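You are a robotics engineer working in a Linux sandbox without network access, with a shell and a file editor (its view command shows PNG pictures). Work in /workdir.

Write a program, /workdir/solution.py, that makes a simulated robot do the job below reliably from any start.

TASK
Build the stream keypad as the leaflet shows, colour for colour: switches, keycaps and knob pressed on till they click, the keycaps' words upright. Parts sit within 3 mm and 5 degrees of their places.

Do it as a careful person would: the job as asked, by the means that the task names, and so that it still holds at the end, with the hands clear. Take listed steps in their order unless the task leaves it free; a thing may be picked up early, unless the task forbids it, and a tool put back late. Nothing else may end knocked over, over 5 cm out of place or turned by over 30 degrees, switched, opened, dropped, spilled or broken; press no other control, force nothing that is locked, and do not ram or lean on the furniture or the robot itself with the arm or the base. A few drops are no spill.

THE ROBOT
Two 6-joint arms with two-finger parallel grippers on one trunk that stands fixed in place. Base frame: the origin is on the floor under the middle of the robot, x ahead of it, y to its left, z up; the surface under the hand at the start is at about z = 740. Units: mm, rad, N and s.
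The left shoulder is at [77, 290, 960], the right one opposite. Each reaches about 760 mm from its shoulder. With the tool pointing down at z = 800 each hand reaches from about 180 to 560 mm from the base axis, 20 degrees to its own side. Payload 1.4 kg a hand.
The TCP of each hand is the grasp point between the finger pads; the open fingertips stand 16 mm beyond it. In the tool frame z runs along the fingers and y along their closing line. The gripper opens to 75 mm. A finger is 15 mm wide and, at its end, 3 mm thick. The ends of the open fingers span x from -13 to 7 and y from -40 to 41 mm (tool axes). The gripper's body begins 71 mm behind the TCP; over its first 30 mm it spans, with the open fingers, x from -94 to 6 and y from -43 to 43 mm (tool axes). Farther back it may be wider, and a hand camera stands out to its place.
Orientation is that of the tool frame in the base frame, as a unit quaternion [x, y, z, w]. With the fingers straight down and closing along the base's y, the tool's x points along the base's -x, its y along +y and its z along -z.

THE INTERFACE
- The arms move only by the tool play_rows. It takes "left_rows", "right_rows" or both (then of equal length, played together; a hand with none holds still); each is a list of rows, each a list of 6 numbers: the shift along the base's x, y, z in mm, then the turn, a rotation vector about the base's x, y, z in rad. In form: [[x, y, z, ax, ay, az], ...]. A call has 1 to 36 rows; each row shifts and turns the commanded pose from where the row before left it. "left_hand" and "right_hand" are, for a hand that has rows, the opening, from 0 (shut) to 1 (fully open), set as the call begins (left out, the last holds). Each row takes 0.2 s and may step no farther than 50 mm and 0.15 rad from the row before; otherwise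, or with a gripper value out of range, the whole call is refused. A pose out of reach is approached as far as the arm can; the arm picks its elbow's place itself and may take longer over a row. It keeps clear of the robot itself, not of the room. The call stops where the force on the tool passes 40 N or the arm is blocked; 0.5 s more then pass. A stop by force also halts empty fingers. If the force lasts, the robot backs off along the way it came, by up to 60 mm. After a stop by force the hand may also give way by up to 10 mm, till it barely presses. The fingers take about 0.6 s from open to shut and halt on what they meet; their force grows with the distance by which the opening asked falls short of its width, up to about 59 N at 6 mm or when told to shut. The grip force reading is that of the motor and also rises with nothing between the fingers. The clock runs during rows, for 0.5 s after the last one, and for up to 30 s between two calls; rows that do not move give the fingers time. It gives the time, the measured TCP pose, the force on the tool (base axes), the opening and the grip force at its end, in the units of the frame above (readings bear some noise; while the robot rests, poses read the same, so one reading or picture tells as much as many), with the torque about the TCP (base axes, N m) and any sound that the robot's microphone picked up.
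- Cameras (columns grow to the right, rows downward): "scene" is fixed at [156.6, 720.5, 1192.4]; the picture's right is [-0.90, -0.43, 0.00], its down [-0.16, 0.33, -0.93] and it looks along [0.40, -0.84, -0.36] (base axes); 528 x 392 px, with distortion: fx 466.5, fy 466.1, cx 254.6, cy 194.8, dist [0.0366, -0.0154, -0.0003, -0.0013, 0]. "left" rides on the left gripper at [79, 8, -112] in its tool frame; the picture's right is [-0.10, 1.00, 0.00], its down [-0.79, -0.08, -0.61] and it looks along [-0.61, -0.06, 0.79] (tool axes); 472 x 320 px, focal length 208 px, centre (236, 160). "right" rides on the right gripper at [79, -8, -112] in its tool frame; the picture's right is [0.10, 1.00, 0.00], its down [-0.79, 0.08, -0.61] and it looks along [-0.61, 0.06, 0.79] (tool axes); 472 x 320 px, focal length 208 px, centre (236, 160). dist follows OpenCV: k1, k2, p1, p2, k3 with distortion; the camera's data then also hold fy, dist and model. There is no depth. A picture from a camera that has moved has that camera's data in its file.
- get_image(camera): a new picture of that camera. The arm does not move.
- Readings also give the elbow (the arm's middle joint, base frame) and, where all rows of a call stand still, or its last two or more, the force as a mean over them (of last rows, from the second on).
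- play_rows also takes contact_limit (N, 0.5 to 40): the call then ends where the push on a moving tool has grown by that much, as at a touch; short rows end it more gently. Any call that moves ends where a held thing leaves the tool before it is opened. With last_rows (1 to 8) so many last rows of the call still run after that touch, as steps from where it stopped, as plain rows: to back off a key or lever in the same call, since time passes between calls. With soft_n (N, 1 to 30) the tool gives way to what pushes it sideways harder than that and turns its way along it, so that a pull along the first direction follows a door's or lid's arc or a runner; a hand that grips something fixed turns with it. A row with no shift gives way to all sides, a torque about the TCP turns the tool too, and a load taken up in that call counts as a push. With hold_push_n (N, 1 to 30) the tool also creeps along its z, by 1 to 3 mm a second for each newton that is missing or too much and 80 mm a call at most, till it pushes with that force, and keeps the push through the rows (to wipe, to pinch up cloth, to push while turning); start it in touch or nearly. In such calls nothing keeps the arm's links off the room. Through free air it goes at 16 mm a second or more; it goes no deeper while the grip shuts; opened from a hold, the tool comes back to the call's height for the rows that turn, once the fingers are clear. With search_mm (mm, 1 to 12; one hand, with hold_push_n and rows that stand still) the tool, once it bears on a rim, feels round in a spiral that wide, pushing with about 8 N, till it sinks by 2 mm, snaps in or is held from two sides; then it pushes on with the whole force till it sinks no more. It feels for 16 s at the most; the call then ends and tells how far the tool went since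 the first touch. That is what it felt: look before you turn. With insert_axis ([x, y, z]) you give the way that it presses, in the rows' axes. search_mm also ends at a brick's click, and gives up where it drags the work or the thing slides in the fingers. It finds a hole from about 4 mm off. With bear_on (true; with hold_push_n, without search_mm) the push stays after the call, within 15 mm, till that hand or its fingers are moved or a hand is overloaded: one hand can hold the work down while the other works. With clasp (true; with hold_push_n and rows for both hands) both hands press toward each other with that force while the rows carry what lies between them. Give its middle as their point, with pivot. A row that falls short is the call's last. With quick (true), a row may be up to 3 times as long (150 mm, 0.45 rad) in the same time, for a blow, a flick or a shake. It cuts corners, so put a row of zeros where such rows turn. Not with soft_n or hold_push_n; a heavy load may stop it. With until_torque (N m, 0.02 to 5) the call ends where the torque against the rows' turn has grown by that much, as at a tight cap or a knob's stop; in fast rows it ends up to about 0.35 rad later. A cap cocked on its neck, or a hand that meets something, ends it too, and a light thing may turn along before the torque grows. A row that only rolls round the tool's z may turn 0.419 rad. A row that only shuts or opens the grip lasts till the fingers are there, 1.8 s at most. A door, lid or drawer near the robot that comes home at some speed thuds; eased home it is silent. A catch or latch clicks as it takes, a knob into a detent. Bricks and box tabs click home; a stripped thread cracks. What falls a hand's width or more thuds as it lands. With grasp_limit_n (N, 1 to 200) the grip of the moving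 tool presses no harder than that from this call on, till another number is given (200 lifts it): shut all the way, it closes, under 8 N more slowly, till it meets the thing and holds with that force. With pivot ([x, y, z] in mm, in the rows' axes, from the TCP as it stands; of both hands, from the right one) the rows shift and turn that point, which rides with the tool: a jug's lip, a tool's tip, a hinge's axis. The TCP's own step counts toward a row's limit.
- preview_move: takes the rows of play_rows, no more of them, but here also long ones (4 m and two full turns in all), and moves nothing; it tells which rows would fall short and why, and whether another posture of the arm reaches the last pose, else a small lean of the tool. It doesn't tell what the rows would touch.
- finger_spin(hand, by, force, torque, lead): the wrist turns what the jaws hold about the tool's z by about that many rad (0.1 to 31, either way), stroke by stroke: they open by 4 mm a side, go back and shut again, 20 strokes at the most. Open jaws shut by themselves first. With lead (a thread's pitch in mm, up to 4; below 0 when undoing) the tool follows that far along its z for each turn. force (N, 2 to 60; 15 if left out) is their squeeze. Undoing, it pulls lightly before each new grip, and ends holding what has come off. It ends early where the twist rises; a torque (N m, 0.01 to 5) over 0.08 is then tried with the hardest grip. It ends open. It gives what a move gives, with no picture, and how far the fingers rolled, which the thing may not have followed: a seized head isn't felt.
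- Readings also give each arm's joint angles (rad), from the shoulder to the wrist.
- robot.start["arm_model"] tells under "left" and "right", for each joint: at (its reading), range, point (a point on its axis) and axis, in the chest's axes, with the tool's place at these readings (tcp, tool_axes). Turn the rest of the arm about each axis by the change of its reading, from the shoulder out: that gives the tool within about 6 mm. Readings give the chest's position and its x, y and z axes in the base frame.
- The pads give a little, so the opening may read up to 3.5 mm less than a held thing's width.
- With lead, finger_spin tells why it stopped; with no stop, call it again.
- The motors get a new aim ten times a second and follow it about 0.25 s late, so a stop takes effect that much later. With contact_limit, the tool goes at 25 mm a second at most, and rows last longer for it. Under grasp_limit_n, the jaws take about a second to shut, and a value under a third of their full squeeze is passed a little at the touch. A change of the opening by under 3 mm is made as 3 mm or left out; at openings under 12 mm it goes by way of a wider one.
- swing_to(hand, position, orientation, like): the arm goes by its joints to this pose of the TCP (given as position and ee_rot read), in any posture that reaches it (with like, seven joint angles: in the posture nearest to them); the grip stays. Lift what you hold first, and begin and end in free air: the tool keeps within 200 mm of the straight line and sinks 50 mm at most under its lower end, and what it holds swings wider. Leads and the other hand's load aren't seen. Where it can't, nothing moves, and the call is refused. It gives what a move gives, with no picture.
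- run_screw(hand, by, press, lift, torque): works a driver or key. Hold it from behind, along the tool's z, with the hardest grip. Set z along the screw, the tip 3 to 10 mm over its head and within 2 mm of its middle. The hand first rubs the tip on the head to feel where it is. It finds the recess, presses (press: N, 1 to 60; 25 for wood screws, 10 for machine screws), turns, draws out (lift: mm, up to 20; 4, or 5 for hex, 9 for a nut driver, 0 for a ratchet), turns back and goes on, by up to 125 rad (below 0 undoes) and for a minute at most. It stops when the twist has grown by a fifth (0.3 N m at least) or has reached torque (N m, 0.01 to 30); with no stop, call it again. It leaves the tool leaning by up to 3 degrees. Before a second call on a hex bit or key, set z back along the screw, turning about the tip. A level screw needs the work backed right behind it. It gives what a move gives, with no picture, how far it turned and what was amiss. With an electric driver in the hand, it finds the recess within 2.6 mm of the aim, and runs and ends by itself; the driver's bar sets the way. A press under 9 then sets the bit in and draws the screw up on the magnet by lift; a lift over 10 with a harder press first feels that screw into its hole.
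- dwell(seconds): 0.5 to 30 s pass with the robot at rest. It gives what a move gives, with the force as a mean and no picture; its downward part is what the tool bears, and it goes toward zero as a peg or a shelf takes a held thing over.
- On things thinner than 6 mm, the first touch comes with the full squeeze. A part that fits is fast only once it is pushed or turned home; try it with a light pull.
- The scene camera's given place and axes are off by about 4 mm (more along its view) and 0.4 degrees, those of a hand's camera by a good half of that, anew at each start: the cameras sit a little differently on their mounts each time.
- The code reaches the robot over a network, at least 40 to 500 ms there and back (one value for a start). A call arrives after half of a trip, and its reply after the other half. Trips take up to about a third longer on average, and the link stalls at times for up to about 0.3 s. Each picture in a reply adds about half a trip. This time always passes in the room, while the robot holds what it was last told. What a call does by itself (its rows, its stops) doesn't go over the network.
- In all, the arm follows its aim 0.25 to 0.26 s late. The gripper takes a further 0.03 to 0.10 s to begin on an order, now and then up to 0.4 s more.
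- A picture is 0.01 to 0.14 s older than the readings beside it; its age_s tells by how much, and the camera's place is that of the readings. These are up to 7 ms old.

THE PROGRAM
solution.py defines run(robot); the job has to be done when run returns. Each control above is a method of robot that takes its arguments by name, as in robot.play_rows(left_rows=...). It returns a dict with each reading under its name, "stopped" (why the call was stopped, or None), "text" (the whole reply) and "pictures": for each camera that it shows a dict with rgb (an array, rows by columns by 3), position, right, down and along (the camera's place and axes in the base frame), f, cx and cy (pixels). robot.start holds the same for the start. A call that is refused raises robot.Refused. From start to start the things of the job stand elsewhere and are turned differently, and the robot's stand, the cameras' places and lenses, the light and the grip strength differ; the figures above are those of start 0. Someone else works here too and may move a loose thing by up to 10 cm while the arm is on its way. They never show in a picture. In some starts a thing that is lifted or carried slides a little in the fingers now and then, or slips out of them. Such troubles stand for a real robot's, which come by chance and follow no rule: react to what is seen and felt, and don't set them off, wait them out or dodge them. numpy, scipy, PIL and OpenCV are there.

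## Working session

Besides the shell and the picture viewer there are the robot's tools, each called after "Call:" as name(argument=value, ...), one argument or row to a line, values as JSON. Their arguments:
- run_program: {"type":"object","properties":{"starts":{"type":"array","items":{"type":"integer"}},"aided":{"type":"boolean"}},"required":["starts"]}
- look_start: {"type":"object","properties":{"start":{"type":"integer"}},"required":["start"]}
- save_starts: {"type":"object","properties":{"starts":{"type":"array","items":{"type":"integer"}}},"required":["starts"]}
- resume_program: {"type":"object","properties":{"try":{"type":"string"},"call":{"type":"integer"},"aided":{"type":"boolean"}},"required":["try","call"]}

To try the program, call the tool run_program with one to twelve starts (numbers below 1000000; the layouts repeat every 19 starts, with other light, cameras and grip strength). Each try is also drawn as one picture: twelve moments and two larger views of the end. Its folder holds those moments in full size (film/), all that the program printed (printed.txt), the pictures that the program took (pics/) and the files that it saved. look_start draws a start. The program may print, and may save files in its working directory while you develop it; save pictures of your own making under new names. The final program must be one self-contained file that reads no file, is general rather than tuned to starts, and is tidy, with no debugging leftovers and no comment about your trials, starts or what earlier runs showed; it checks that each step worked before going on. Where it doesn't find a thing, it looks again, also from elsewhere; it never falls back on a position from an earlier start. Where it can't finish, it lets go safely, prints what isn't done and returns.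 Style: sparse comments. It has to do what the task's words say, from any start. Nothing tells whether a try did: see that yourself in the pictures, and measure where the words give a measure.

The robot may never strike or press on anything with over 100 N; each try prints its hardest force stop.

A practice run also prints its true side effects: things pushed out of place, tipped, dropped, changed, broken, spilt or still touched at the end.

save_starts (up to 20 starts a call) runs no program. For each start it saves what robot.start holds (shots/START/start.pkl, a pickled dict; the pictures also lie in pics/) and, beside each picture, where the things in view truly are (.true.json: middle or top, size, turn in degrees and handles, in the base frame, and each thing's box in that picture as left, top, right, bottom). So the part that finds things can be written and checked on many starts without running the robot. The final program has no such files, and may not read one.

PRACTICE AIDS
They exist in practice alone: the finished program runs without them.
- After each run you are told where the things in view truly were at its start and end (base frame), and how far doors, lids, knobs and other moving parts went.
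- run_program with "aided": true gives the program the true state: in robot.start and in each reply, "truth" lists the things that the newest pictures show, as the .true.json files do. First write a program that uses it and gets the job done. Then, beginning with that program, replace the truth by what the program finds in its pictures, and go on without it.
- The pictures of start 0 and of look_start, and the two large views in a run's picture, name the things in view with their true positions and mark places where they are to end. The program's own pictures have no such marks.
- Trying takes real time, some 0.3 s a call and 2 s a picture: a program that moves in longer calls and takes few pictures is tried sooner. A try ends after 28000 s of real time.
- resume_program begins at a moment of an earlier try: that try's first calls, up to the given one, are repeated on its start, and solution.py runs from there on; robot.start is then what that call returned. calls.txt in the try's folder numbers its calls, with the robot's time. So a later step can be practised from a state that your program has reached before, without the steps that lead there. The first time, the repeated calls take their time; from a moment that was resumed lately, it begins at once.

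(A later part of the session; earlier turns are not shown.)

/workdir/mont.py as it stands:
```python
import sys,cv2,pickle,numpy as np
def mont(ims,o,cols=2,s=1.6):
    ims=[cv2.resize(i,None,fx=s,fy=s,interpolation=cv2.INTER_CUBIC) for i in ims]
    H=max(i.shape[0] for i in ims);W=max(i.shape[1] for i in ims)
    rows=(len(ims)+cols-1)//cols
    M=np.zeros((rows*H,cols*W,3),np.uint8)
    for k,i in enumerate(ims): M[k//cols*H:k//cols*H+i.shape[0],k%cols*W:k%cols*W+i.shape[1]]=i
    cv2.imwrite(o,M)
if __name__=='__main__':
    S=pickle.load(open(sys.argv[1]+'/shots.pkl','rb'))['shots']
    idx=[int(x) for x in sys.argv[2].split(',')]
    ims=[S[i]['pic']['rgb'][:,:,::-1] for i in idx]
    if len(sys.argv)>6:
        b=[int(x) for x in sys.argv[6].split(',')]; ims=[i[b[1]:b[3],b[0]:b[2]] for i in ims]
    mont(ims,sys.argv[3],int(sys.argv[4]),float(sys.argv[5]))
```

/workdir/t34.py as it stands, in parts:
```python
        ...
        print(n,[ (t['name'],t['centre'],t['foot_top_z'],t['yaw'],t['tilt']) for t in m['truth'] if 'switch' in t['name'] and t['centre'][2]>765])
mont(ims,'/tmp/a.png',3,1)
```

```bash
cd /workdir && sed -n 80,240p src/solid.py; cat src/word.py | cut -c1-200; awk 'length>130' solution.py | wc -l; awk '{print length}' solution.py | sort -n | tail -3; grep -n "open(\|import \|#" solution.py | cut -c1-160
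```

```text
class Patch:
    """The piece of a picture round a part of some colour, with which drawings of a solid are compared."""
    FINE = 3

    def __init__(self, view, colour, middle, hidden, radius=15):
        pixels = view.pixel(middle + radius * np.r_[view.axes.T, -view.axes.T])
        self.low = np.floor(pixels.min(0) - 4).astype(int).clip(0, view.size - 8)
        high = np.ceil(pixels.max(0) + 4).astype(int).clip(self.low + 8, view.size)
        window = np.s_[self.low[1]:high[1], self.low[0]:high[0]]
        self.view, self.image, self.free = view, view.image[window], (hidden[window] == 0).astype(np.float32)
        self.colour, self.white, self.scale = colour, colour == "white", view.f[0] / np.linalg.norm(middle - view.at)
        light = np.log(self.image.min(2) + 8)
        bright = np.clip((light - np.median(light) - 0.1) / 0.2, 0, 1)
        own = np.zeros_like(light) if self.white else tinted(self.image, colour) * self.free
        tint = np.einsum("yx,yxc->c", own, self.image) + 1e-3
        self.tint, self.plain = tint / tint.max(), self.free * (1 - cv2.dilate(own, None))
        if self.white:
            bright = cv2.morphologyEx(bright, cv2.MORPH_CLOSE, np.ones((5, 5)))
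            gains = 0.3 * bright, 2 * bright - 1
        else:
            gains = 2 * own - 1, own + np.maximum(own, bright) - 1
        self.gains = (np.dstack(gains) * self.free[..., None]).astype(np.float32)

    def match(self, solid, p, R, reach):
        """The pixel shift at which the solid's sides and top best cover its colour, and the area that they explain."""
        top = solid.normals @ R[2] > 0.6
        shades = np.c_[~solid.grey & ~top, ~solid.grey & top, top * 0, top * 0] * 255
        drawn, n = self.draw(solid, p, R, shades)[..., :2] / 255, int(reach * self.scale)
        score = cv2.matchTemplate(np.pad(self.gains, ((n, n), (n, n), (0, 0))), drawn, cv2.TM_CCORR)
        return np.array(cv2.minMaxLoc(score)[3]) - n, score.max() / self.scale ** 2

    def draw(self, solid, p, R, colours):
        h, w = self.free.shape
        canvas = np.zeros((h * self.FINE, w * self.FINE, 4), np.uint8)

        def project(points):
            pixels = self.view.pixel(points @ R.T + p) - self.low
            return np.round(((pixels + 0.5) * self.FINE - 0.5).clip(-2000, 2000) * 16).astype(np.int32)

        corners = project(solid.points)
        for k in solid.showing((self.view.at - p) @ R):
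            for face in project(bars(self.colour)) if k == solid.word else [corners[solid.faces[k]]]:
                cv2.fillConvexPoly(canvas, face, colours[k].tolist(), shift=4)
        canvas = cv2.resize(canvas.astype(np.float32), (w, h), interpolation=cv2.INTER_AREA)
        return cv2.GaussianBlur(canvas, (5, 5), 0.7)

    def allowed(self, colours, grey, glossy):
        """The nearest colours that faces can have: grey, or the part's tint with some glare."""
        light = colours.mean(1, keepdims=True)
        if self.white:
            return light + (colours - light).clip(-0.1 * light, 0.1 * light)
        chroma = self.tint - self.tint.mean()
        share = (colours @ chroma / (chroma @ chroma + 1e-6))[:, None]
        full = light / self.tint.mean()
        share = share.clip(full * np.where(grey | glossy, 0, 0.7)[:, None], full * np.where(grey, 0.15, 1.4)[:, None])
        return light + share * chroma

    def paint(self, solid, p, R, weight, spread):
        """Finds the colours of the faces and of the ground that best explain the picture."""
        faces = solid.showing((self.view.at - p) @ R)
        shares = []
        for k in range(0, len(faces), 4):
            colours = np.zeros((len(solid.faces), 4))
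            colours[faces[k:k + 4], np.arange(len(faces[k:k + 4]))] = 255
            shares.append(self.draw(solid, p, R, colours) / 255)
        shares = np.concatenate(shares, 2)[..., :len(faces)]
        self.filled = shares.sum(2)
        outside = self.plain * (1 - self.filled).clip(0, 1) ** 12 + 1e-6
        stack = np.dstack([self.image * outside[..., None], outside])
        stack = cv2.GaussianBlur(stack, (0, 0), spread) + 0.01 * cv2.blur(stack, (31, 31))
        self.ground = stack[..., :3] / stack[..., 3:]
        A, w = shares.reshape(-1, len(faces)), weight.reshape(-1, 1)
        rest = (self.image - (1 - self.filled[..., None]) * self.ground).reshape(-1, 3)
        mean = (w * self.filled.reshape(-1, 1) * rest).sum(0) / ((w.ravel() * self.filled.ravel() ** 2).sum() + 1e-6)
        best = np.linalg.solve(A.T @ (A * w) + 0.3 * np.eye(len(faces)), A.T @ (rest * w) + 0.3 * mean).clip(1, 255)
        self.colours = np.tile(np.r_[mean, 255], (len(solid.faces), 1))
        glossy = (solid.normals[faces] @ R[2] > 0.6) | (faces == solid.word)
        self.colours[faces, :3] = self.allowed(best, solid.grey[faces], glossy)

    def miss(self, solid, p, R):
        drawn = self.draw(solid, p, R, self.colours)
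        return self.image - drawn[..., :3] - (1 - drawn[..., 3:] / 255) * self.ground


class Fit:
    """A solid that rests on a floor, fitted to patches. It moves along ways, each a shift and a turn of one
    standard deviation, and has a place of its own in each patch, within slack."""

    def __init__(self, patches, solid, middle, R, floor, ways, slack=4.0):
        self.patches, self.solid, self.floor, self.axes, self.doubt = patches, solid, floor, R, 0
        self.first, self.weights = np.tile(middle, (len(patches), 1)), [patch.free for patch in patches]
        self.x, self.ways = np.zeros(len(ways) + 2 * len(patches)), np.zeros((len(patches), len(ways) + 2 * len(patches), 6))
        self.ways[:, :len(ways)] = ways
        for i in range(len(patches)):
            self.ways[i, len(ways) + 2 * i:][:2] = np.eye(6)[:2] * slack

    def pose(self, i, probe=0):
        d = self.x @ self.ways[i] + probe
        R = rot(d[3:]) @ self.axes
        p = self.first[i] + d[:3] - R @ self.solid.middle
        return np.r_[p[:2], self.floor - (self.solid.points @ R[2]).min()], R

    def align(self, reach):
        self.areas = []
        for i, patch in enumerate(self.patches):
            p, R = self.pose(i)
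            shift, area = patch.match(self.solid, p, R, reach)
            middle = p + R @ self.solid.middle
            self.first[i] += patch.view.on_level(patch.view.pixel(middle) + shift, middle[2]) - middle
            self.areas.append(area)
        self.area = np.mean(self.areas)
        return self

    def read(self):
        """The word's scores for each quarter turn."""
        if self.solid is not KEYCAP:
            return np.zeros(4)
        return sum(read_word(patch.view, patch.colour, *self.pose(i))[0] for i, patch in enumerate(self.patches))

    def turn_to_word(self):
        self.axes = self.axes @ rot(UP * self.read().argmax() * np.pi / 2)
        return self

    def refine(self, rounds):
        probes = np.diag([0.3, 0.3, 0.3, 0.04, 0.04, 0.04])
        for k in range(rounds + 1):
            A, b, self.cost, self.gain = np.eye(len(self.x)), self.x.copy(), 0, []
            for i, (patch, ways) in enumerate(zip(self.patches, self.ways)):
                patch.paint(self.solid, *self.pose(i), self.weights[i], 4.0 if k < rounds / 2 else 2.5)
                miss = patch.miss(self.solid, *self.pose(i))
                size, bare = ((d ** 2).sum(2) / (0.15 * patch.image.mean() + 6) ** 2 for d in (miss, patch.image - patch.ground))
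                self.gain.append(float((patch.free * np.log((1 + bare) / (1 + size))).sum()) / patch.scale ** 2)
                self.weights[i] = patch.free / (1 + size / 3)
                self.cost += float((patch.free * np.log1p(size)).sum()) / patch.scale ** 2 / len(self.patches)
                if k < rounds:
                    used = probes[np.abs(ways).max(0) > 0]
                    J = [(patch.miss(self.solid, *self.pose(i, e)) - patch.miss(self.solid, *self.pose(i, -e))).ravel()
                         / (2 * e.sum()) for e in used]
                    J = ways @ np.sign(used).T @ J / 25
                    Jw = J * np.repeat(self.weights[i].ravel(), 3)
                    A, b = A + Jw @ J.T, b + Jw @ miss.ravel() / 25
            if k < rounds:
                step = 1.4 * np.linalg.solve(A, b)
                self.x = self.x - step / max(1, np.linalg.norm(step @ self.ways * [1, 1, 1, 8, 8, 8], axis=1).max() / 1.5)
        self.poses = [self.pose(i) for i in range(len(self.patches))]
        self.p, self.R = np.mean([p for p, _ in self.poses], 0), self.poses[0][1]
        self.word = self.read()
        self.merit = self.align(0).area - 0.1 * self.cost - self.doubt + self.marks() / len(self.patches)
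        return self

    def marks(self):
        """How much it speaks for this pose that the word and the socket show, or against it that they do not."""
        solid, score = self.solid, 80 * self.word[0]
        for patch, (p, R) in zip(self.patches, self.poses):
            facing = np.clip(unit(patch.view.at - p) @ R[:, 2] * np.array([4, -4]) - 1.2, 0, 1)
            score -= 40 * facing[0] * (solid is KEYCAP)
            if solid.socket:
                shade = patch.colours[solid.socket, :3].sum() / patch.colours[0, :3].sum()
                score += facing[1] * np.clip(200 * (0.8 - shade), -35, 45)
        return score


WORDS = {"white": "MIC", "green": "CAM", "orange": "GAME", "red": "LIVE", "blue": "CHAT", "yellow": "CLIP"}
BOW = [(61, 13), (53, 7), (38, 5), (21, 9), (12, 22), (11, 36), (12, 50), (21, 63), (38, 67), (53, 64), (61, 56)]
LETTERS = {"A": (72, [(8, 3), (36, 68), (64, 3)], [(20, 22), (52, 22)]),
           "C": (72, BOW),
           "E": (67, [(58, 6), (14, 6), (14, 66), (56, 66)], [(14, 37), (53, 37)]),
           "G": (78, [(45, 32), (66, 32), (66, 14)] + BOW[1:]),
           "H": (72, [(14, 3), (14, 68)], [(58, 3), (58, 68)], [(14, 37), (58, 37)]),
           "I": (28, [(14, 3), (14, 68)]),
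           "L": (61, [(14, 68), (14, 6), (54, 6)]),
           "M": (83, [(13, 3), (13, 67), (20, 67), (41, 5), (63, 67), (70, 67), (70, 3)]),
           "P": (67, [(14, 3), (14, 66), (44, 66), (55, 59), (55, 40), (44, 32), (14, 32)]),
           "T": (54, [(23, 3), (23, 66)], [(-1, 66), (48, 66)]),
           "V": (67, [(7, 68), (33, 3), (60, 68)])}
PALE, GRAIN, WORD_HEIGHT = ("green", "red", "blue"), 0.25, 11.4


@lru_cache(None)
def bars(colour):
    """The strokes of a keycap's word as rectangles on its top."""
    word, out = WORDS[colour], []
    width, half = sum(LETTERS[letter][0] for letter in word), 8 if colour in PALE else 6
    left = -width / 2
    for letter in word:
        for stroke in LETTERS[letter][1:]:
            stroke = np.array(stroke) + (left, -36)
            for a, b in zip(stroke, stroke[1:]):
                along = unit(b - a) * half
                side = along[::-1] * (-1, 1)
                out.append([a - along / 2 - side, b + along / 2 - side, b + along / 2 + side, a - along / 2 + side])
        left += LETTERS[letter][0]
    return np.insert(np.array(out) * 12.9 / width, 2, WORD_HEIGHT, axis=2)


@lru_cache(None)
def lettering(colour):
    """The word as it is printed on a keycap, with a pixel for each GRAIN and its rows running up."""
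    canvas = np.zeros((640, 640), np.uint8)
    for bar in bars(colour):
        cv2.fillConvexPoly(canvas, np.int32(bar[:, :2] * 10 / GRAIN + 320), 255)
    return cv2.resize(canvas.astype(np.float32), (64, 64), interpolation=cv2.INTER_AREA) * (1 if colour in PALE else -1)


def read_word(view, colour, p, R, reach=7):
    """How well the word fits a keycap's top for each quarter turn of the keycap, and at which shifts."""
    top, scores, shifts = p + R[:, 2] * WORD_HEIGHT, np.zeros(4), np.zeros((4, 3))
    grid = np.stack(np.meshgrid(*[(np.arange(-n - reach, n + reach) + 0.5) * GRAIN for n in (25, 12)]), -1)
    for turn in range(4) if unit(view.at - top) @ R[:, 2] > 0.3 else ():
        axes = (R @ rot(UP * turn * np.pi / 2))[:, :2].T
        pixels = view.pixel(top + grid @ axes)
        inner = pixels[reach:-reach, reach:-reach]
        if sample(view.fingers, inner).any() or inner.min() < 0 or inner[..., 0].max() > view.size[0]:
            return scores * 0, shifts
        spread = np.exp(-((inner[4:21, 17:34] - inner[12, 25]) ** 2).sum(-1) / 0.8)
        pattern = cv2.filter2D(lettering(colour), -1, spread / spread.sum())[20:-20, 7:-7]
        _, fit, _, at = cv2.minMaxLoc(cv2.matchTemplate(sample(view.image, pixels).mean(2), pattern, cv2.TM_CCOEFF_NORMED))
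        scores[turn], shifts[turn] = -np.log(1.02 - max(fit, 0) ** 2), (np.array(at) - reach) * GRAIN @ axes
    return scores, shifts
10
136
138
153
5:from contextlib import suppress
6:from functools import lru_cache
7:from itertools import product
9:import numpy as np
10:import cv2
11:from scipy.ndimage import gaussian_filter1d, maximum_filter1d
12:from scipy.optimize import least_squares
13:from scipy.spatial.transform import Rotation
58:        # With its elbow nearly straight the arm follows its aims erratically.
1336:                    # A fingertip's lowest corner squeezes the part out if it bears near the edge of its side.
```

Call:
run_program(
  starts=[95,96,97,98,99,100,101,102,103,104,105,106],
  aided=false,
)

```text
start 95: the program ran to its end; ended at 2740 s after 1032 calls; force stops 0; side effects: none; picture: runs/062_start95/film.png
truly, at the start (base frame, mm): keypad case middle [627.0, -20.0, 766.0], turned -90.0 degrees; switch plate middle [717.0, -20.0, 759.0], turned -90.0 degrees; keypad switch middle [530.0, -266.0, 757.0], turned -91.0 degrees; stream keycap middle [416.0, 138.0, 745.0], turned 162.0 degrees; keypad switch middle [377.0, 92.0, 748.0], turned 156.0 degrees; stream keycap middle [450.0, -149.0, 745.0], turned -4.0 degrees; keypad switch middle [447.0, 61.0, 747.0], turned 177.0 degrees; stream keycap middle [383.0, -72.0, 745.0], turned 47.0 degrees; keypad switch middle [475.0, -227.0, 757.0], turned 63.0 degrees; stream keycap middle [419.0, -207.0, 745.0], turned -124.0 degrees; keypad switch middle [494.0, -17.0, 757.0], turned -85.0 degrees; stream keycap middle [457.0, 214.0, 752.0], turned 47.0 degrees; keypad switch middle [418.0, 1.0, 748.0], turned -61.0 degrees; stream keycap middle [536.0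, 167.0, 754.0], turned -118.0 degrees; volume knob middle [367.0, -153.0, 748.0], turned -178.0 degrees; keypad work board middle [622.0, -20.0, 748.0], turned -90.0 degrees
truly, at the end (base frame, mm): keypad case middle [522.0, 51.0, 766.0], turned -86.0 degrees; switch plate middle [521.0, 67.0, 771.0], turned -86.0 degrees; keypad switch middle [517.0, 127.0, 777.0], turned -86.0 degrees; stream keycap middle [517.0, 127.0, 787.0], turned -85.0 degrees; keypad switch middle [518.0, 103.0, 777.0], turned -176.0 degrees; stream keycap middle [518.0, 103.0, 787.0], turned -84.0 degrees; keypad switch middle [520.0, 80.0, 777.0], turned 4.0 degrees; stream keycap middle [520.0, 80.0, 787.0], turned -86.0 degrees; keypad switch middle [522.0, 56.0, 777.0], turned 94.0 degrees; stream keycap middle [522.0, 56.0, 787.0], turned -87.0 degrees; keypad switch middle [523.0, 32.0, 777.0], turned 4.0 degrees; stream keycap middle [523.0, 32.0, 787.0], turned -86.0 degrees; keypad switch middle [525.0, 8.0, 777.0], turned -86.0 degrees; stream keycap middle [525.0, 8.0, 787.0], turned -86.0 degrees; volume knob middle [528.0, -37.0, 780.0], turned 158.0 degrees; teal t-shirt middle [652.0, 420.0, 751.0], its own corners (two of the hem, then the upper outer ends) [[495.0, 374.0, 749.0], [495.0, 466.0, 750.0], [597.0, 520.0, 750.0], [597.0, 319.0, 750.0]], the middle of its top edge [469.0, 420.0, 742.0], 28% lying open
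Trying again: the fingers do not get to their place
The keypad is built.

start 96: the program ran to its end; ended at 2337 s after 1091 calls; force stops 0; side effects: none; picture: runs/062_start96/film.png
truly, at the start (base frame, mm): keypad case middle [627.0, 130.0, 766.0], turned -90.0 degrees; switch plate middle [717.0, 130.0, 759.0], turned -90.0 degrees; keypad switch middle [407.0, -125.0, 748.0], turned 157.0 degrees; stream keycap middle [448.0, 156.0, 745.0], turned 67.0 degrees; keypad switch middle [511.0, 223.0, 757.0], turned 87.0 degrees; stream keycap middle [490.0, -68.0, 754.0], turned 164.0 degrees; keypad switch middle [317.0, 199.0, 748.0], turned -114.0 degrees; stream keycap middle [394.0, 115.0, 745.0], turned -150.0 degrees; keypad switch middle [453.0, -101.0, 748.0], turned -5.0 degrees; stream keycap middle [648.0, -102.0, 754.0], turned 26.0 degrees; keypad switch middle [376.0, 246.0, 748.0], turned -74.0 degrees; stream keycap middle [452.0, 328.0, 745.0], turned 86.0 degrees; keypad switch middle [488.0, 328.0, 757.0], turned -126.0 degrees; stream keycap middle [426.0, 279.0, 745.0], turned 97.0 degrees; volume knob middle [396.0, 29.0, 748.0], turned -132.0 degrees; keypad work board middle [622.0, 130.0, 748.0], turned -90.0 degrees
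truly, at the end (base frame, mm): keypad case middle [522.0, 43.0, 766.0], turned -92.0 degrees; switch plate middle [522.0, 60.0, 771.0], turned -92.0 degrees; keypad switch middle [524.0, 120.0, 777.0], turned 178.0 degrees; stream keycap middle [524.0, 120.0, 787.0], turned -90.0 degrees; keypad switch middle [524.0, 96.0, 777.0], turned 89.0 degrees; stream keycap middle [524.0, 96.0, 787.0], turned -92.0 degrees; keypad switch middle [523.0, 72.0, 777.0], turned -1.0 degrees; stream keycap middle [523.0, 72.0, 787.0], turned -91.0 degrees; keypad switch middle [522.0, 48.0, 777.0], turned -1.0 degrees; stream keycap middle [522.0, 48.0, 787.0], turned -91.0 degrees; keypad switch middle [521.0, 24.0, 777.0], turned -91.0 degrees; stream keycap middle [521.0, 24.0, 787.0], turned -92.0 degrees; keypad switch middle [521.0, 0.0, 777.0], turned -92.0 degrees; stream keycap middle [405.0, 117.0, 745.0], turned -119.0 degrees; volume knob middle [519.0, -45.0, 780.0], turned -139.0 degrees
Trying again: something slipped out of the left hand
Not mounted: yellow keycap

start 97: the program ran to its end; ended at 4133 s after 1865 calls; force stops 0; side effects: none; picture: runs/062_start97/film.png
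truly, at the start (base frame, mm): keypad case middle [627.0, 80.0, 766.0], turned -90.0 degrees; switch plate middle [717.0, 80.0, 759.0], turned -90.0 degrees; keypad switch middle [596.0, -167.0, 757.0], turned 50.0 degrees; stream keycap middle [428.0, 200.0, 745.0], turned -163.0 degrees; keypad switch middle [358.0, 62.0, 748.0], turned -147.0 degrees; stream keycap middle [418.0, -156.0, 745.0], turned -62.0 degrees; keypad switch middle [548.0, 308.0, 757.0], turned -30.0 degrees; stream keycap middle [550.0, 269.0, 754.0], turned 46.0 degrees; keypad switch middle [610.0, -124.0, 757.0], turned -152.0 degrees; stream keycap middle [608.0, -71.0, 754.0], turned -9.0 degrees; keypad switch middle [516.0, 78.0, 757.0], turned 0.0 degrees; stream keycap middle [489.0, 268.0, 754.0], turned -26.0 degrees; keypad switch middle [434.0, 39.0, 748.0], turned -45.0 degrees; stream keycap middle [453.0, 108.0, 751.0], turned -119.0 degrees; volume knob middle [492.0, -145.0, 757.0], turned 112.0 degrees; keypad work board middle [622.0, 80.0, 748.0], turned -90.0 degrees
truly, at the end (base frame, mm): keypad case middle [509.0, -3.0, 766.0], turned -92.0 degrees; switch plate middle [510.0, 14.0, 771.0], turned -92.0 degrees; keypad switch middle [512.0, 74.0, 777.0], turned -2.0 degrees; stream keycap middle [512.0, 74.0, 787.0], turned -94.0 degrees; keypad switch middle [511.0, 50.0, 777.0], turned -93.0 degrees; stream keycap middle [511.0, 50.0, 787.0], turned -93.0 degrees; keypad switch middle [510.0, 26.0, 777.0], turned -2.0 degrees; stream keycap middle [510.0, 26.0, 787.0], turned -92.0 degrees; keypad switch middle [509.0, 2.0, 777.0], turned 178.0 degrees; stream keycap middle [509.0, 2.0, 787.0], turned -92.0 degrees; keypad switch middle [508.0, -22.0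, 777.0], turned -92.0 degrees; stream keycap middle [508.0, -22.0, 787.0], turned -92.0 degrees; keypad switch middle [362.0, -39.0, 748.0], turned -139.0 degrees; stream keycap middle [444.0, 111.0, 745.0], turned -121.0 degrees; volume knob middle [506.0, -91.0, 780.0], turned 86.0 degrees
Trying again: the case is no longer where it was
Not mounted: orange switch, yellow keycap

start 98: the program ran to its end; ended at 1680 s after 664 calls; force stops 0; side effects: none; picture: runs/062_start98/film.png
truly, at the start (base frame, mm): keypad case middle [577.0, 30.0, 766.0], turned -90.0 degrees; switch plate middle [667.0, 30.0, 759.0], turned -90.0 degrees; keypad switch middle [449.0, -189.0, 757.0], turned -40.0 degrees; stream keycap middle [338.0, 19.0, 745.0], turned -34.0 degrees; keypad switch middle [526.0, 215.0, 757.0], turned -27.0 degrees; stream keycap middle [335.0, -84.0, 745.0], turned 81.0 degrees; keypad switch middle [325.0, 204.0, 748.0], turned -95.0 degrees; stream keycap middle [376.0, 193.0, 745.0], turned 90.0 degrees; keypad switch middle [530.0, -225.0, 757.0], turned -14.0 degrees; stream keycap middle [375.0, -59.0, 745.0], turned -87.0 degrees; keypad switch middle [353.0, 143.0, 748.0], turned -120.0 degrees; stream keycap middle [377.0, 30.0, 745.0], turned -85.0 degrees; keypad switch middle [474.0, 216.0, 757.0], turned 165.0 degrees; stream keycap middle [366.0, 78.0, 745.0], turned -177.0 degrees; volume knob middle [313.0, -38.0, 748.0], turned 165.0 degrees; keypad work board middle [572.0, 30.0, 748.0], turned -90.0 degrees
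truly, at the end (base frame, mm): keypad case middle [480.0, -6.0, 766.0], turned -90.0 degrees; switch plate middle [480.0, 11.0, 771.0], turned -90.0 degrees; stream keycap middle [480.0, 71.0, 787.0], turned -90.0 degrees; stream keycap middle [480.0, 47.0, 787.0], turned -89.0 degrees; stream keycap middle [480.0, 23.0, 787.0], turned -89.0 degrees; keypad switch middle [480.0, -1.0, 777.0], turned -91.0 degrees; stream keycap middle [480.0, -1.0, 787.0], turned -90.0 degrees; keypad switch middle [480.0, -25.0, 777.0], turned -179.0 degrees; stream keycap middle [480.0, -25.0, 787.0], turned -90.0 degrees; keypad switch middle [480.0, -49.0, 777.0], turned -178.0 degrees; stream keycap middle [480.0, -49.0, 787.0], turned -91.0 degrees; volume knob middle [480.0, -94.0, 780.0], turned 99.0 degrees; teal t-shirt middle [602.0, 470.0, 751.0], its own corners (two of the hem, then the upper outer ends) [[445.0, 424.0, 749.0], [445.0, 516.0, 750.0], [547.0, 570.0, 750.0], [547.0, 369.0, 750.0]], the middle of its top edge [419.0, 470.0, 742.0], 28% lying open
The keypad is built.

start 99: the program ran to its end; ended at 1525 s after 656 calls; force stops 0; side effects: none; picture: runs/062_start99/film.png
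truly, at the start (base frame, mm): keypad case middle [527.0, 30.0, 766.0], turned -90.0 degrees; switch plate middle [617.0, 30.0, 759.0], turned -90.0 degrees; keypad switch middle [439.0, -204.0, 757.0], turned -138.0 degrees; stream keycap middle [267.0, 13.0, 745.0], turned -77.0 degrees; keypad switch middle [349.0, 193.0, 748.0], turned 176.0 degrees; stream keycap middle [367.0, -178.0, 754.0], turned -142.0 degrees; keypad switch middle [292.0, 58.0, 748.0], turned 21.0 degrees; stream keycap middle [383.0, 257.0, 754.0], turned 34.0 degrees; keypad switch middle [271.0, -122.0, 748.0], turned -12.0 degrees; stream keycap middle [377.0, -222.0, 754.0], turned -45.0 degrees; keypad switch middle [484.0, 234.0, 757.0], turned -130.0 degrees; stream keycap middle [306.0, 131.0, 745.0], turned 69.0 degrees; keypad switch middle [309.0, -56.0, 748.0], turned -164.0 degrees; stream keycap middle [262.0, 151.0, 745.0], turned 0.0 degrees; volume knob middle [482.0, -189.0, 757.0], turned -52.0 degrees; keypad work board middle [522.0, 30.0, 748.0], turned -90.0 degrees
truly, at the end (base frame, mm): keypad case middle [432.0, -4.0, 766.0], turned -90.0 degrees; switch plate middle [432.0, 13.0, 771.0], turned -90.0 degrees; keypad switch middle [432.0, 73.0, 777.0], turned -90.0 degrees; stream keycap middle [432.0, 73.0, 787.0], turned -90.0 degrees; keypad switch middle [432.0, 49.0, 777.0], turned -180.0 degrees; stream keycap middle [432.0, 49.0, 787.0], turned -90.0 degrees; stream keycap middle [432.0, 25.0, 787.0], turned -90.0 degrees; stream keycap middle [432.0, 1.0, 787.0], turned -90.0 degrees; stream keycap middle [432.0, -23.0, 787.0], turned -91.0 degrees; keypad switch middle [432.0, -47.0, 777.0], turned 90.0 degrees; stream keycap middle [432.0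, -47.0, 787.0], turned -90.0 degrees; volume knob middle [432.0, -92.0, 780.0], turned -50.0 degrees; teal t-shirt middle [552.0, 470.0, 751.0], its own corners (two of the hem, then the upper outer ends) [[395.0, 424.0, 749.0], [395.0, 516.0, 750.0], [497.0, 570.0, 750.0], [497.0, 369.0, 750.0]], the middle of its top edge [369.0, 470.0, 742.0], 28% lying open
Trying again: the yellow switch is not to be seen
The keypad is built.

start 100: the program ran to its end; ended at 1697 s after 731 calls; force stops 1, the hardest at 40 N; side effects: none; picture: runs/062_start100/film.png
truly, at the start (base frame, mm): keypad case middle [583.0, -19.0, 766.0], turned -89.0 degrees; switch plate middle [673.0, -17.0, 759.0], turned -89.0 degrees; keypad switch middle [469.0, -224.0, 757.0], turned -1.0 degrees; stream keycap middle [496.0, 71.0, 754.0], turned 156.0 degrees; keypad switch middle [344.0, -20.0, 748.0], turned 152.0 degrees; stream keycap middle [338.0, -128.0, 745.0], turned -86.0 degrees; keypad switch middle [496.0, -48.0, 757.0], turned -82.0 degrees; stream keycap middle [334.0, -72.0, 745.0], turned 38.0 degrees; keypad switch middle [425.0, -228.0, 757.0], turned 49.0 degrees; stream keycap middle [376.0, -154.0, 745.0], turned 25.0 degrees; keypad switch middle [343.0, 60.0, 748.0], turned -71.0 degrees; stream keycap middle [383.0, 48.0, 745.0], turned 53.0 degrees; keypad switch middle [305.0, 119.0, 748.0], turned 45.0 degrees; stream keycap middle [526.0, 192.0, 754.0], turned -7.0 degrees; volume knob middle [360.0, -222.0, 748.0], turned 77.0 degrees; keypad work board middle [578.0, -19.0, 748.0], turned -89.0 degrees
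truly, at the end (base frame, mm): keypad case middle [484.0, -25.0, 766.0], turned -87.0 degrees; switch plate middle [483.0, -8.0, 771.0], turned -87.0 degrees; keypad switch middle [480.0, 52.0, 777.0], turned 3.0 degrees; stream keycap middle [480.0, 52.0, 787.0], turned -87.0 degrees; keypad switch middle [481.0, 28.0, 777.0], turned -178.0 degrees; stream keycap middle [481.0, 28.0, 787.0], turned -87.0 degrees; keypad switch middle [482.0, 4.0, 777.0], turned -87.0 degrees; stream keycap middle [482.0, 4.0, 787.0], turned -86.0 degrees; keypad switch middle [484.0, -20.0, 777.0], turned 3.0 degrees; stream keycap middle [484.0, -20.0, 787.0], turned -88.0 degrees; keypad switch middle [485.0, -44.0, 777.0], turned -87.0 degrees; stream keycap middle [485.0, -44.0, 787.0], turned -88.0 degrees; keypad switch middle [486.0, -68.0, 777.0], turned 2.0 degrees; stream keycap middle [486.0, -68.0, 787.0], turned -88.0 degrees; volume knob middle [488.0, -113.0, 780.0], turned 83.0 degrees; teal t-shirt middle [602.0, 420.0, 751.0], its own corners (two of the hem, then the upper outer ends) [[445.0, 374.0, 749.0], [445.0, 466.0, 750.0], [547.0, 520.0, 750.0], [547.0, 319.0, 750.0]], the middle of its top edge [419.0, 420.0, 742.0], 28% lying open
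The keypad is built.

start 101: the program ran to its end; ended at 1842 s after 794 calls; force stops 0; side effects: none; picture: runs/062_start101/film.png
truly, at the start (base frame, mm): keypad case middle [627.0, -70.0, 766.0], turned -90.0 degrees; switch plate middle [717.0, -70.0, 759.0], turned -90.0 degrees; keypad switch middle [492.0, -316.0, 757.0], turned -30.0 degrees; stream keycap middle [540.0, 164.0, 754.0], turned -49.0 degrees; keypad switch middle [517.0, 111.0, 757.0], turned -19.0 degrees; stream keycap middle [601.0, -280.0, 754.0], turned -57.0 degrees; keypad switch middle [507.0, 19.0, 757.0], turned -126.0 degrees; stream keycap middle [480.0, 163.0, 754.0], turned -2.0 degrees; keypad switch middle [467.0, -257.0, 757.0], turned 156.0 degrees; stream keycap middle [369.0, -217.0, 745.0], turned -97.0 degrees; keypad switch middle [449.0, 90.0, 748.0], turned -9.0 degrees; stream keycap middle [400.0, -76.0, 745.0], turned -2.0 degrees; keypad switch middle [429.0, 49.0, 748.0], turned -131.0 degrees; stream keycap middle [406.0, -26.0, 745.0], turned 17.0 degrees; volume knob middle [543.0, -297.0, 757.0], turned -95.0 degrees
truly, at the end (base frame, mm): keypad case middle [521.0, -6.0, 766.0], turned -87.0 degrees; switch plate middle [520.0, 11.0, 771.0], turned -87.0 degrees; keypad switch middle [517.0, 71.0, 777.0], turned 2.0 degrees; stream keycap middle [517.0, 71.0, 787.0], turned -86.0 degrees; keypad switch middle [518.0, 47.0, 777.0], turned 4.0 degrees; stream keycap middle [518.0, 47.0, 787.0], turned -87.0 degrees; keypad switch middle [519.0, 23.0, 777.0], turned -86.0 degrees; stream keycap middle [519.0, 23.0, 787.0], turned -88.0 degrees; keypad switch middle [521.0, -1.0, 777.0], turned -176.0 degrees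; stream keycap middle [521.0, -1.0, 787.0], turned -87.0 degrees; keypad switch middle [522.0, -25.0, 777.0], turned 3.0 degrees; stream keycap middle [522.0, -25.0, 787.0], turned -86.0 degrees; keypad switch middle [523.0, -49.0, 777.0], turned -177.0 degrees; stream keycap middle [523.0, -49.0, 787.0], turned -86.0 degrees; volume knob middle [526.0, -94.0, 780.0], turned -85.0 degrees; teal t-shirt middle [652.0, 370.0, 751.0], its own corners (two of the hem, then the upper outer ends) [[495.0, 324.0, 749.0], [495.0, 416.0, 750.0], [597.0, 470.0, 750.0], [597.0, 269.0, 750.0]], the middle of its top edge [469.0, 370.0, 742.0], 28% lying open
Trying again: the green switch is no longer where it was
Trying again: something slipped out of the right hand
The keypad is built.

start 102: the program ran to its end; ended at 3654 s after 1606 calls; force stops 1, the hardest at 52 N; side effects: none; picture: runs/062_start102/film.png
truly, at the start (base frame, mm): keypad case middle [633.0, 43.0, 766.0], turned -89.0 degrees; switch plate middle [723.0, 44.0, 759.0], turned -89.0 degrees; keypad switch middle [507.0, -49.0, 757.0], turned 115.0 degrees; stream keycap middle [548.0, 262.0, 754.0], turned -68.0 degrees; keypad switch middle [416.0, 188.0, 748.0], turned -89.0 degrees; stream keycap middle [609.0, -165.0, 754.0], turned 139.0 degrees; keypad switch middle [546.0, 15.0, 757.0], turned -82.0 degrees; stream keycap middle [389.0, -20.0, 745.0], turned 64.0 degrees; keypad switch middle [550.0, -268.0, 747.0], turned -108.0 degrees; stream keycap middle [525.0, -213.0, 754.0], turned 26.0 degrees; keypad switch middle [415.0, 151.0, 748.0], turned -120.0 degrees; stream keycap middle [435.0, 0.0, 745.0], turned 142.0 degrees; keypad switch middle [449.0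, 184.0, 747.0], turned -159.0 degrees; stream keycap middle [585.0, 249.0, 754.0], turned 116.0 degrees; volume knob middle [425.0, -71.0, 748.0], turned -70.0 degrees; keypad work board middle [628.0, 43.0, 748.0], turned -89.0 degrees
truly, at the end (base frame, mm): keypad case middle [533.0, -23.0, 766.0], turned -91.0 degrees; switch plate middle [534.0, -6.0, 771.0], turned -91.0 degrees; keypad switch middle [534.0, 54.0, 777.0], turned 179.0 degrees; stream keycap middle [534.0, 54.0, 787.0], turned -89.0 degrees; keypad switch middle [534.0, 30.0, 777.0], turned -92.0 degrees; stream keycap middle [534.0, 30.0, 787.0], turned -91.0 degrees; keypad switch middle [534.0, 6.0, 777.0], turned -90.0 degrees; stream keycap middle [336.0, 24.0, 745.0], turned -135.0 degrees; keypad switch middle [533.0, -18.0, 777.0], turned 90.0 degrees; stream keycap middle [419.0, -155.0, 745.0], turned -67.0 degrees; keypad switch middle [533.0, -42.0, 777.0], turned 179.0 degrees; stream keycap middle [533.0, -42.0, 787.0], turned -91.0 degrees; keypad switch middle [533.0, -66.0, 777.0], turned -90.0 degrees; stream keycap middle [533.0, -66.0, 787.0], turned -90.0 degrees; volume knob middle [533.0, -111.0, 780.0], turned -99.0 degrees
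Trying again: the red switch is no longer where it was
Not mounted: orange keycap, red keycap

start 103: the program ran to its end; ended at 1486 s after 682 calls; force stops 0; side effects: none; picture: runs/062_start103/film.png
truly, at the start (base frame, mm): keypad case middle [577.0, 80.0, 766.0], turned -90.0 degrees; switch plate middle [667.0, 80.0, 759.0], turned -90.0 degrees; keypad switch middle [366.0, -28.0, 748.0], turned -5.0 degrees; stream keycap middle [379.0, 314.0, 745.0], turned -25.0 degrees; keypad switch middle [311.0, 145.0, 748.0], turned 63.0 degrees; stream keycap middle [456.0, -143.0, 754.0], turned -47.0 degrees; keypad switch middle [444.0, 314.0, 757.0], turned -24.0 degrees; stream keycap middle [424.0, 275.0, 754.0], turned -94.0 degrees; keypad switch middle [370.0, 8.0, 748.0], turned 91.0 degrees; stream keycap middle [473.0, -100.0, 754.0], turned 128.0 degrees; keypad switch middle [386.0, 172.0, 748.0], turned 103.0 degrees; stream keycap middle [380.0, 224.0, 745.0], turned 108.0 degrees; keypad switch middle [494.0, 297.0, 757.0], turned 91.0 degrees; stream keycap middle [381.0, 61.0, 745.0], turned -93.0 degrees; volume knob middle [517.0, -143.0, 757.0], turned 134.0 degrees; keypad work board middle [572.0, 80.0, 748.0], turned -90.0 degrees
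truly, at the end (base frame, mm): keypad case middle [474.0, 46.0, 766.0], turned -90.0 degrees; switch plate middle [473.0, 63.0, 771.0], turned -90.0 degrees; keypad switch middle [474.0, 123.0, 777.0], turned 0.0 degrees; stream keycap middle [474.0, 123.0, 787.0], turned -90.0 degrees; keypad switch middle [474.0, 99.0, 777.0], turned 90.0 degrees; stream keycap middle [474.0, 99.0, 787.0], turned -90.0 degrees; keypad switch middle [474.0, 75.0, 777.0], turned -1.0 degrees; stream keycap middle [474.0, 75.0, 787.0], turned -90.0 degrees; stream keycap middle [474.0, 51.0, 787.0], turned -90.0 degrees; keypad switch middle [474.0, 27.0, 777.0], turned 90.0 degrees; stream keycap middle [474.0, 27.0, 787.0], turned -90.0 degrees; keypad switch middle [474.0, 3.0, 777.0], turned 90.0 degrees; stream keycap middle [474.0, 3.0, 787.0], turned -90.0 degrees; volume knob middle [474.0, -42.0, 780.0], turned 161.0 degrees; teal t-shirt middle [602.0, 520.0, 751.0], its own corners (two of the hem, then the upper outer ends) [[445.0, 474.0, 749.0], [445.0, 566.0, 750.0], [547.0, 620.0, 750.0], [547.0, 419.0, 750.0]], the middle of its top edge [419.0, 520.0, 742.0], 28% lying open
Trying again: the fingers do not get to their place
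The keypad is built.

start 104: the program ran to its end; ended at 1397 s after 648 calls; force stops 0; side effects: none; picture: runs/062_start104/film.png
truly, at the start (base frame, mm): keypad case middle [527.0, -20.0, 766.0], turned -90.0 degrees; switch plate middle [617.0, -20.0, 759.0], turned -90.0 degrees; keypad switch middle [298.0, -121.0, 748.0], turned -124.0 degrees; stream keycap middle [254.0, 47.0, 745.0], turned 107.0 degrees; keypad switch middle [380.0, 75.0, 757.0], turned 12.0 degrees; stream keycap middle [482.0, -247.0, 754.0], turned -8.0 degrees; keypad switch middle [439.0, -48.0, 757.0], turned -83.0 degrees; stream keycap middle [325.0, 174.0, 745.0], turned -173.0 degrees; keypad switch middle [289.0, -193.0, 748.0], turned 47.0 degrees; stream keycap middle [524.0, -280.0, 754.0], turned -4.0 degrees; keypad switch middle [397.0, 210.0, 757.0], turned -32.0 degrees; stream keycap middle [295.0, -9.0, 745.0], turned -11.0 degrees; keypad switch middle [318.0, 91.0, 748.0], turned -27.0 degrees; stream keycap middle [422.0, 161.0, 754.0], turned 127.0 degrees; volume knob middle [515.0, -188.0, 757.0], turned -19.0 degrees; keypad work board middle [522.0, -20.0, 748.0], turned -90.0 degrees
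truly, at the end (base frame, mm): keypad case middle [431.0, -3.0, 766.0], turned -89.0 degrees; switch plate middle [431.0, 14.0, 771.0], turned -89.0 degrees; keypad switch middle [430.0, 74.0, 777.0], turned 1.0 degrees; stream keycap middle [430.0, 74.0, 787.0], turned -88.0 degrees; keypad switch middle [430.0, 50.0, 777.0], turned 91.0 degrees; stream keycap middle [430.0, 50.0, 787.0], turned -89.0 degrees; keypad switch middle [431.0, 26.0, 777.0], turned -89.0 degrees; stream keycap middle [431.0, 26.0, 787.0], turned -91.0 degrees; keypad switch middle [431.0, 2.0, 777.0], turned 0.0 degrees; stream keycap middle [431.0, 2.0, 787.0], turned -89.0 degrees; keypad switch middle [431.0, -22.0, 777.0], turned -88.0 degrees; stream keycap middle [431.0, -22.0, 787.0], turned -89.0 degrees; keypad switch middle [432.0, -46.0, 777.0], turned -88.0 degrees; stream keycap middle [432.0, -46.0, 787.0], turned -88.0 degrees; volume knob middle [433.0, -91.0, 780.0], turned 18.0 degrees; teal t-shirt middle [552.0, 420.0, 751.0], its own corners (two of the hem, then the upper outer ends) [[395.0, 374.0, 749.0], [395.0, 466.0, 750.0], [497.0, 520.0, 750.0], [497.0, 319.0, 750.0]], the middle of its top edge [369.0, 420.0, 742.0], 28% lying open
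The keypad is built.

start 105: the program ran to its end; ended at 1808 s after 696 calls; force stops 0; side effects: none; picture: runs/062_start105/film.png
truly, at the start (base frame, mm): keypad case middle [527.0, 130.0, 766.0], turned -90.0 degrees; switch plate middle [617.0, 130.0, 759.0], turned -90.0 degrees; keypad switch middle [372.0, -46.0, 757.0], turned -3.0 degrees; stream keycap middle [348.0, 318.0, 745.0], turned -26.0 degrees; keypad switch middle [443.0, 341.0, 757.0], turned -33.0 degrees; stream keycap middle [279.0, 21.0, 745.0], turned -119.0 degrees; keypad switch middle [400.0, 356.0, 757.0], turned -42.0 degrees; stream keycap middle [391.0, 130.0, 754.0], turned 92.0 degrees; keypad switch middle [504.0, -98.0, 757.0], turned 84.0 degrees; stream keycap middle [447.0, -150.0, 752.0], turned 146.0 degrees; keypad switch middle [296.0, 122.0, 748.0], turned 132.0 degrees; stream keycap middle [332.0, 205.0, 745.0], turned 83.0 degrees; keypad switch middle [298.0, 177.0, 748.0], turned 94.0 degrees; stream keycap middle [222.0, 164.0, 745.0], turned 104.0 degrees; volume knob middle [456.0, -86.0, 757.0], turned -63.0 degrees; keypad work board middle [522.0, 130.0, 748.0], turned -90.0 degrees
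truly, at the end (base frame, mm): keypad case middle [425.0, 91.0, 766.0], turned -93.0 degrees; switch plate middle [426.0, 108.0, 771.0], turned -93.0 degrees; keypad switch middle [428.0, 168.0, 777.0], turned -3.0 degrees; stream keycap middle [428.0, 168.0, 787.0], turned -92.0 degrees; keypad switch middle [427.0, 144.0, 777.0], turned -3.0 degrees; stream keycap middle [427.0, 144.0, 787.0], turned -93.0 degrees; keypad switch middle [426.0, 120.0, 777.0], turned -92.0 degrees; stream keycap middle [426.0, 120.0, 787.0], turned -92.0 degrees; keypad switch middle [425.0, 96.0, 777.0], turned 88.0 degrees; stream keycap middle [425.0, 96.0, 787.0], turned -93.0 degrees; keypad switch middle [424.0, 72.0, 777.0], turned 178.0 degrees; stream keycap middle [424.0, 72.0, 787.0], turned -93.0 degrees; keypad switch middle [423.0, 48.0, 777.0], turned 176.0 degrees; stream keycap middle [423.0, 48.0, 787.0], turned -92.0 degrees; volume knob middle [421.0, 3.0, 780.0], turned 39.0 degrees; teal t-shirt middle [552.0, 570.0, 751.0], its own corners (two of the hem, then the upper outer ends) [[395.0, 524.0, 749.0], [395.0, 616.0, 750.0], [497.0, 670.0, 750.0], [497.0, 469.0, 750.0]], the middle of its top edge [369.0, 570.0, 742.0], 28% lying open
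The keypad is built.

start 106: the program ran to its end; ended at 1791 s after 760 calls; force stops 0; side effects: none; picture: runs/062_start106/film.png
truly, at the start (base frame, mm): keypad case middle [637.0, -21.0, 766.0], turned 89.0 degrees; switch plate middle [717.0, 30.0, 759.0], turned -90.0 degrees; keypad switch middle [515.0, -174.0, 757.0], turned -145.0 degrees; stream keycap middle [450.0, 42.0, 749.0], turned 10.0 degrees; keypad switch middle [539.0, 167.0, 757.0], turned -104.0 degrees; stream keycap middle [364.0, -74.0, 745.0], turned -43.0 degrees; keypad switch middle [360.0, 108.0, 748.0], turned 27.0 degrees; stream keycap middle [421.0, -22.0, 745.0], turned 20.0 degrees; keypad switch middle [626.0, -218.0, 757.0], turned 29.0 degrees; stream keycap middle [412.0, -142.0, 745.0], turned 33.0 degrees; keypad switch middle [405.0, 139.0, 748.0], turned 180.0 degrees; stream keycap middle [342.0, 155.0, 745.0], turned -141.0 degrees; keypad switch middle [562.0, 243.0, 757.0], turned -99.0 degrees; stream keycap middle [494.0, 237.0, 754.0], turned -170.0 degrees; volume knob middle [504.0, -218.0, 757.0], turned -58.0 degrees; keypad work board middle [622.0, 30.0, 748.0], turned -90.0 degrees
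truly, at the end (base frame, mm): keypad case middle [525.0, -46.0, 766.0], turned 90.0 degrees; switch plate middle [525.0, -63.0, 771.0], turned -90.0 degrees; keypad switch middle [526.0, -123.0, 777.0], turned 180.0 degrees; stream keycap middle [526.0, -123.0, 787.0], turned 90.0 degrees; keypad switch middle [525.0, -99.0, 777.0], turned -91.0 degrees; stream keycap middle [525.0, -99.0, 787.0], turned 90.0 degrees; keypad switch middle [525.0, -75.0, 777.0], turned 1.0 degrees; stream keycap middle [525.0, -75.0, 787.0], turned 90.0 degrees; keypad switch middle [525.0, -51.0, 777.0], turned 2.0 degrees; stream keycap middle [525.0, -51.0, 787.0], turned 89.0 degrees; keypad switch middle [525.0, -27.0, 777.0], turned 89.0 degrees; stream keycap middle [525.0, -27.0, 787.0], turned 90.0 degrees; keypad switch middle [525.0, -3.0, 777.0], turned -90.0 degrees; stream keycap middle [525.0, -3.0, 787.0], turned 91.0 degrees; volume knob middle [524.0, 42.0, 780.0], turned -47.0 degrees; teal t-shirt middle [652.0, 470.0, 751.0], its own corners (two of the hem, then the upper outer ends) [[495.0, 424.0, 749.0], [495.0, 516.0, 750.0], [597.0, 570.0, 750.0], [597.0, 369.0, 750.0]], the middle of its top edge [469.0, 470.0, 742.0], 28% lying open
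The keypad is built.
```

```bash
cd /workdir; ls runs/062_start96 | head; head -5 runs/062_start96/calls.txt | cut -c1-300; tail -5 runs/062_start96/calls.txt | cut -c1-300; ls runs/062_start96/pics | wc -l; ls runs/062_start96/pics | tail -4; cat runs/062_start96/pics/$(ls runs/062_start96/pics | tail -2 | head -1) | cut -c1-600; df -h /workdir | tail -1
```

```text
calls.txt
film
film.png
pics
printed.txt
solution.py
1 1.8 s play_rows
2 4.6 s play_rows
3 4.8 s get_image
4 7.2 s play_rows
5 7.3 s get_image
1087 2328.1 s play_rows
1088 2330.3 s play_rows
1089 2331.2 s swing_to
1090 2332.6 s play_rows
1091 2337.2 s play_rows
750
995_left.json
995_left.png
997_left.json
997_left.png
{"position": [315.5, 161.4, 872.3], "right": [0.5027, 0.8645, 0.004], "down": [0.5707, -0.3353, 0.7496], "along": [0.6493, -0.3746, -0.6619], "f": 207.5, "cx": 236.0, "cy": 160.0, "age_s": 0.027}
/dev/vda        252G  6.5G   75G   9% /
```

```bash
cd /workdir && cat > seq.py <<'E'
# seq.py run a b step cols : montage of the program's own pictures between calls a and b
import sys,glob,cv2
from mont import mont
run,a,b,step,cols=sys.argv[1],*map(int,sys.argv[2:6])
fs=sorted(glob.glob(f'runs/{run}/pics/*.png'),key=lambda f:int(f.split('/')[-1].split('_')[0]))
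ims=[]
for f in [f for f in fs if a<=int(f.split('/')[-1].split('_')[0])<=b][::step]:
    im=cv2.imread(f)[30:230,90:390].copy(); cv2.putText(im,f.split('/')[-1][:-4],(3,14),0,0.5,(255,255,0),1); ims.append(im)
mont(ims,'/tmp/a.png',cols,1); print(len(ims))
E
python seq.py 062_start96 930 1091 2 6
```

```text
27
```

View /tmp/a.png

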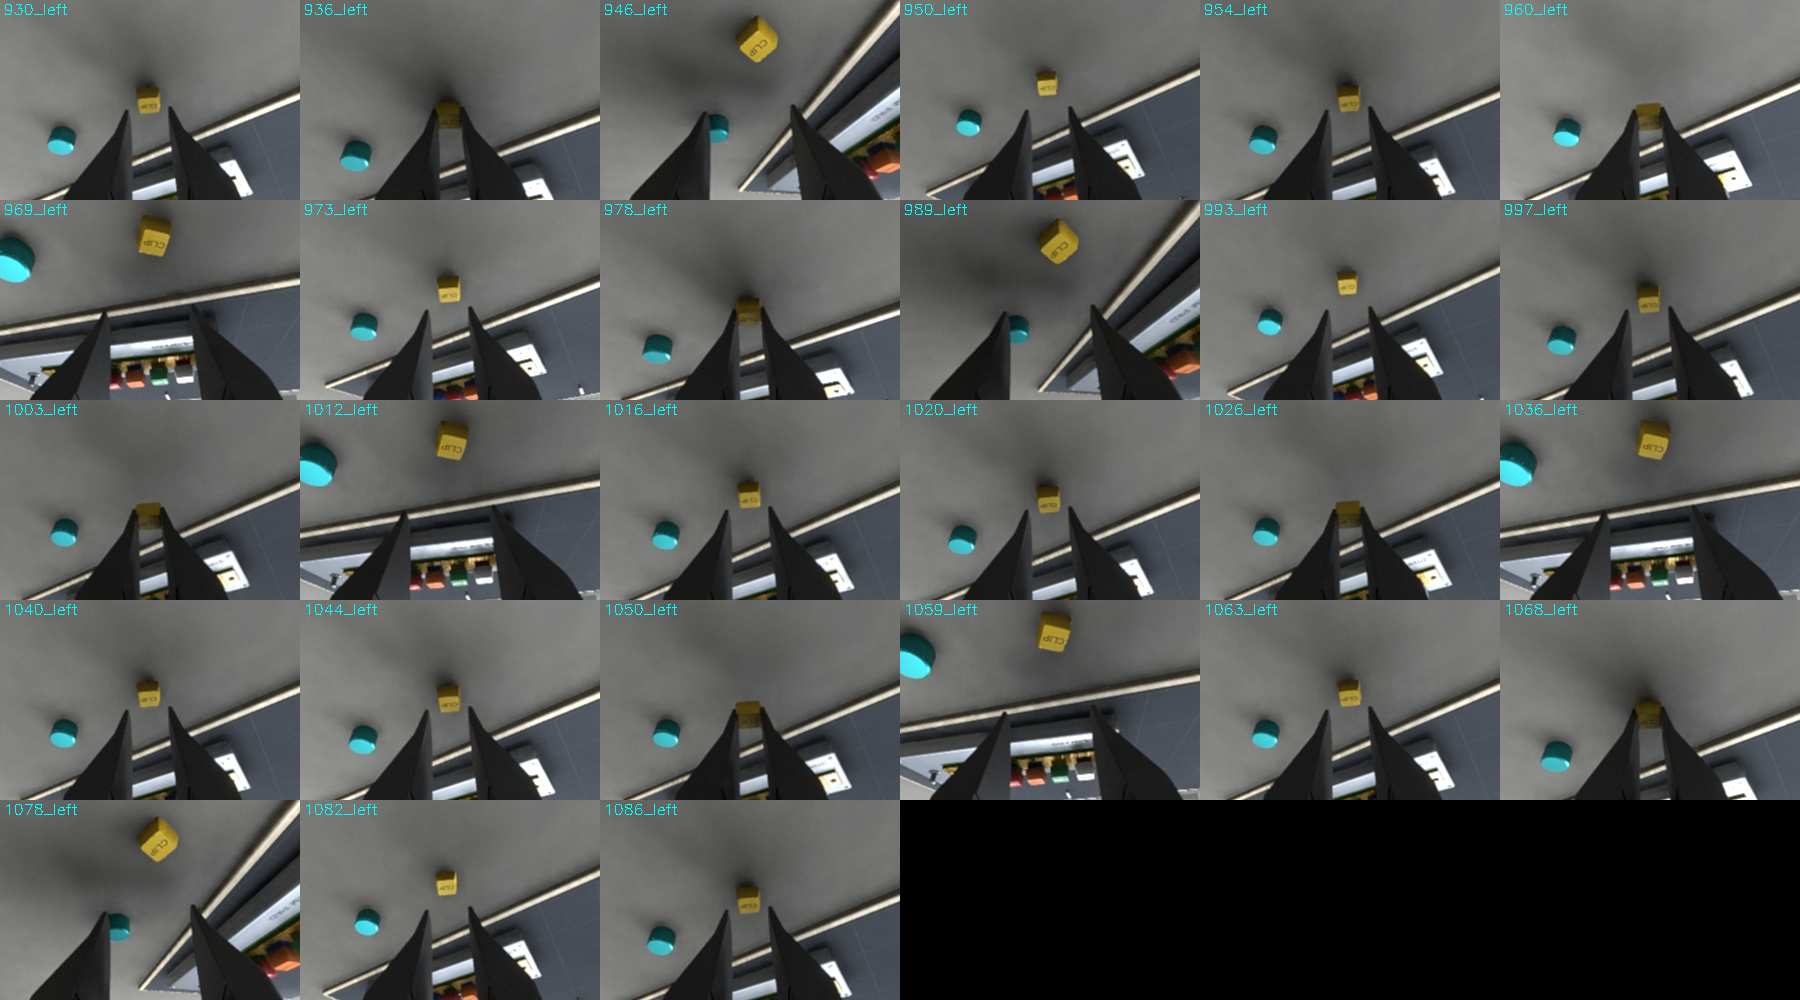

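```bash
cd /workdir && python seq.py 062_start97 380 1500 7 7; cp /tmp/a.png /tmp/b.png; python seq.py 062_start102 700 1606 8 7
```

```text
44
37
```

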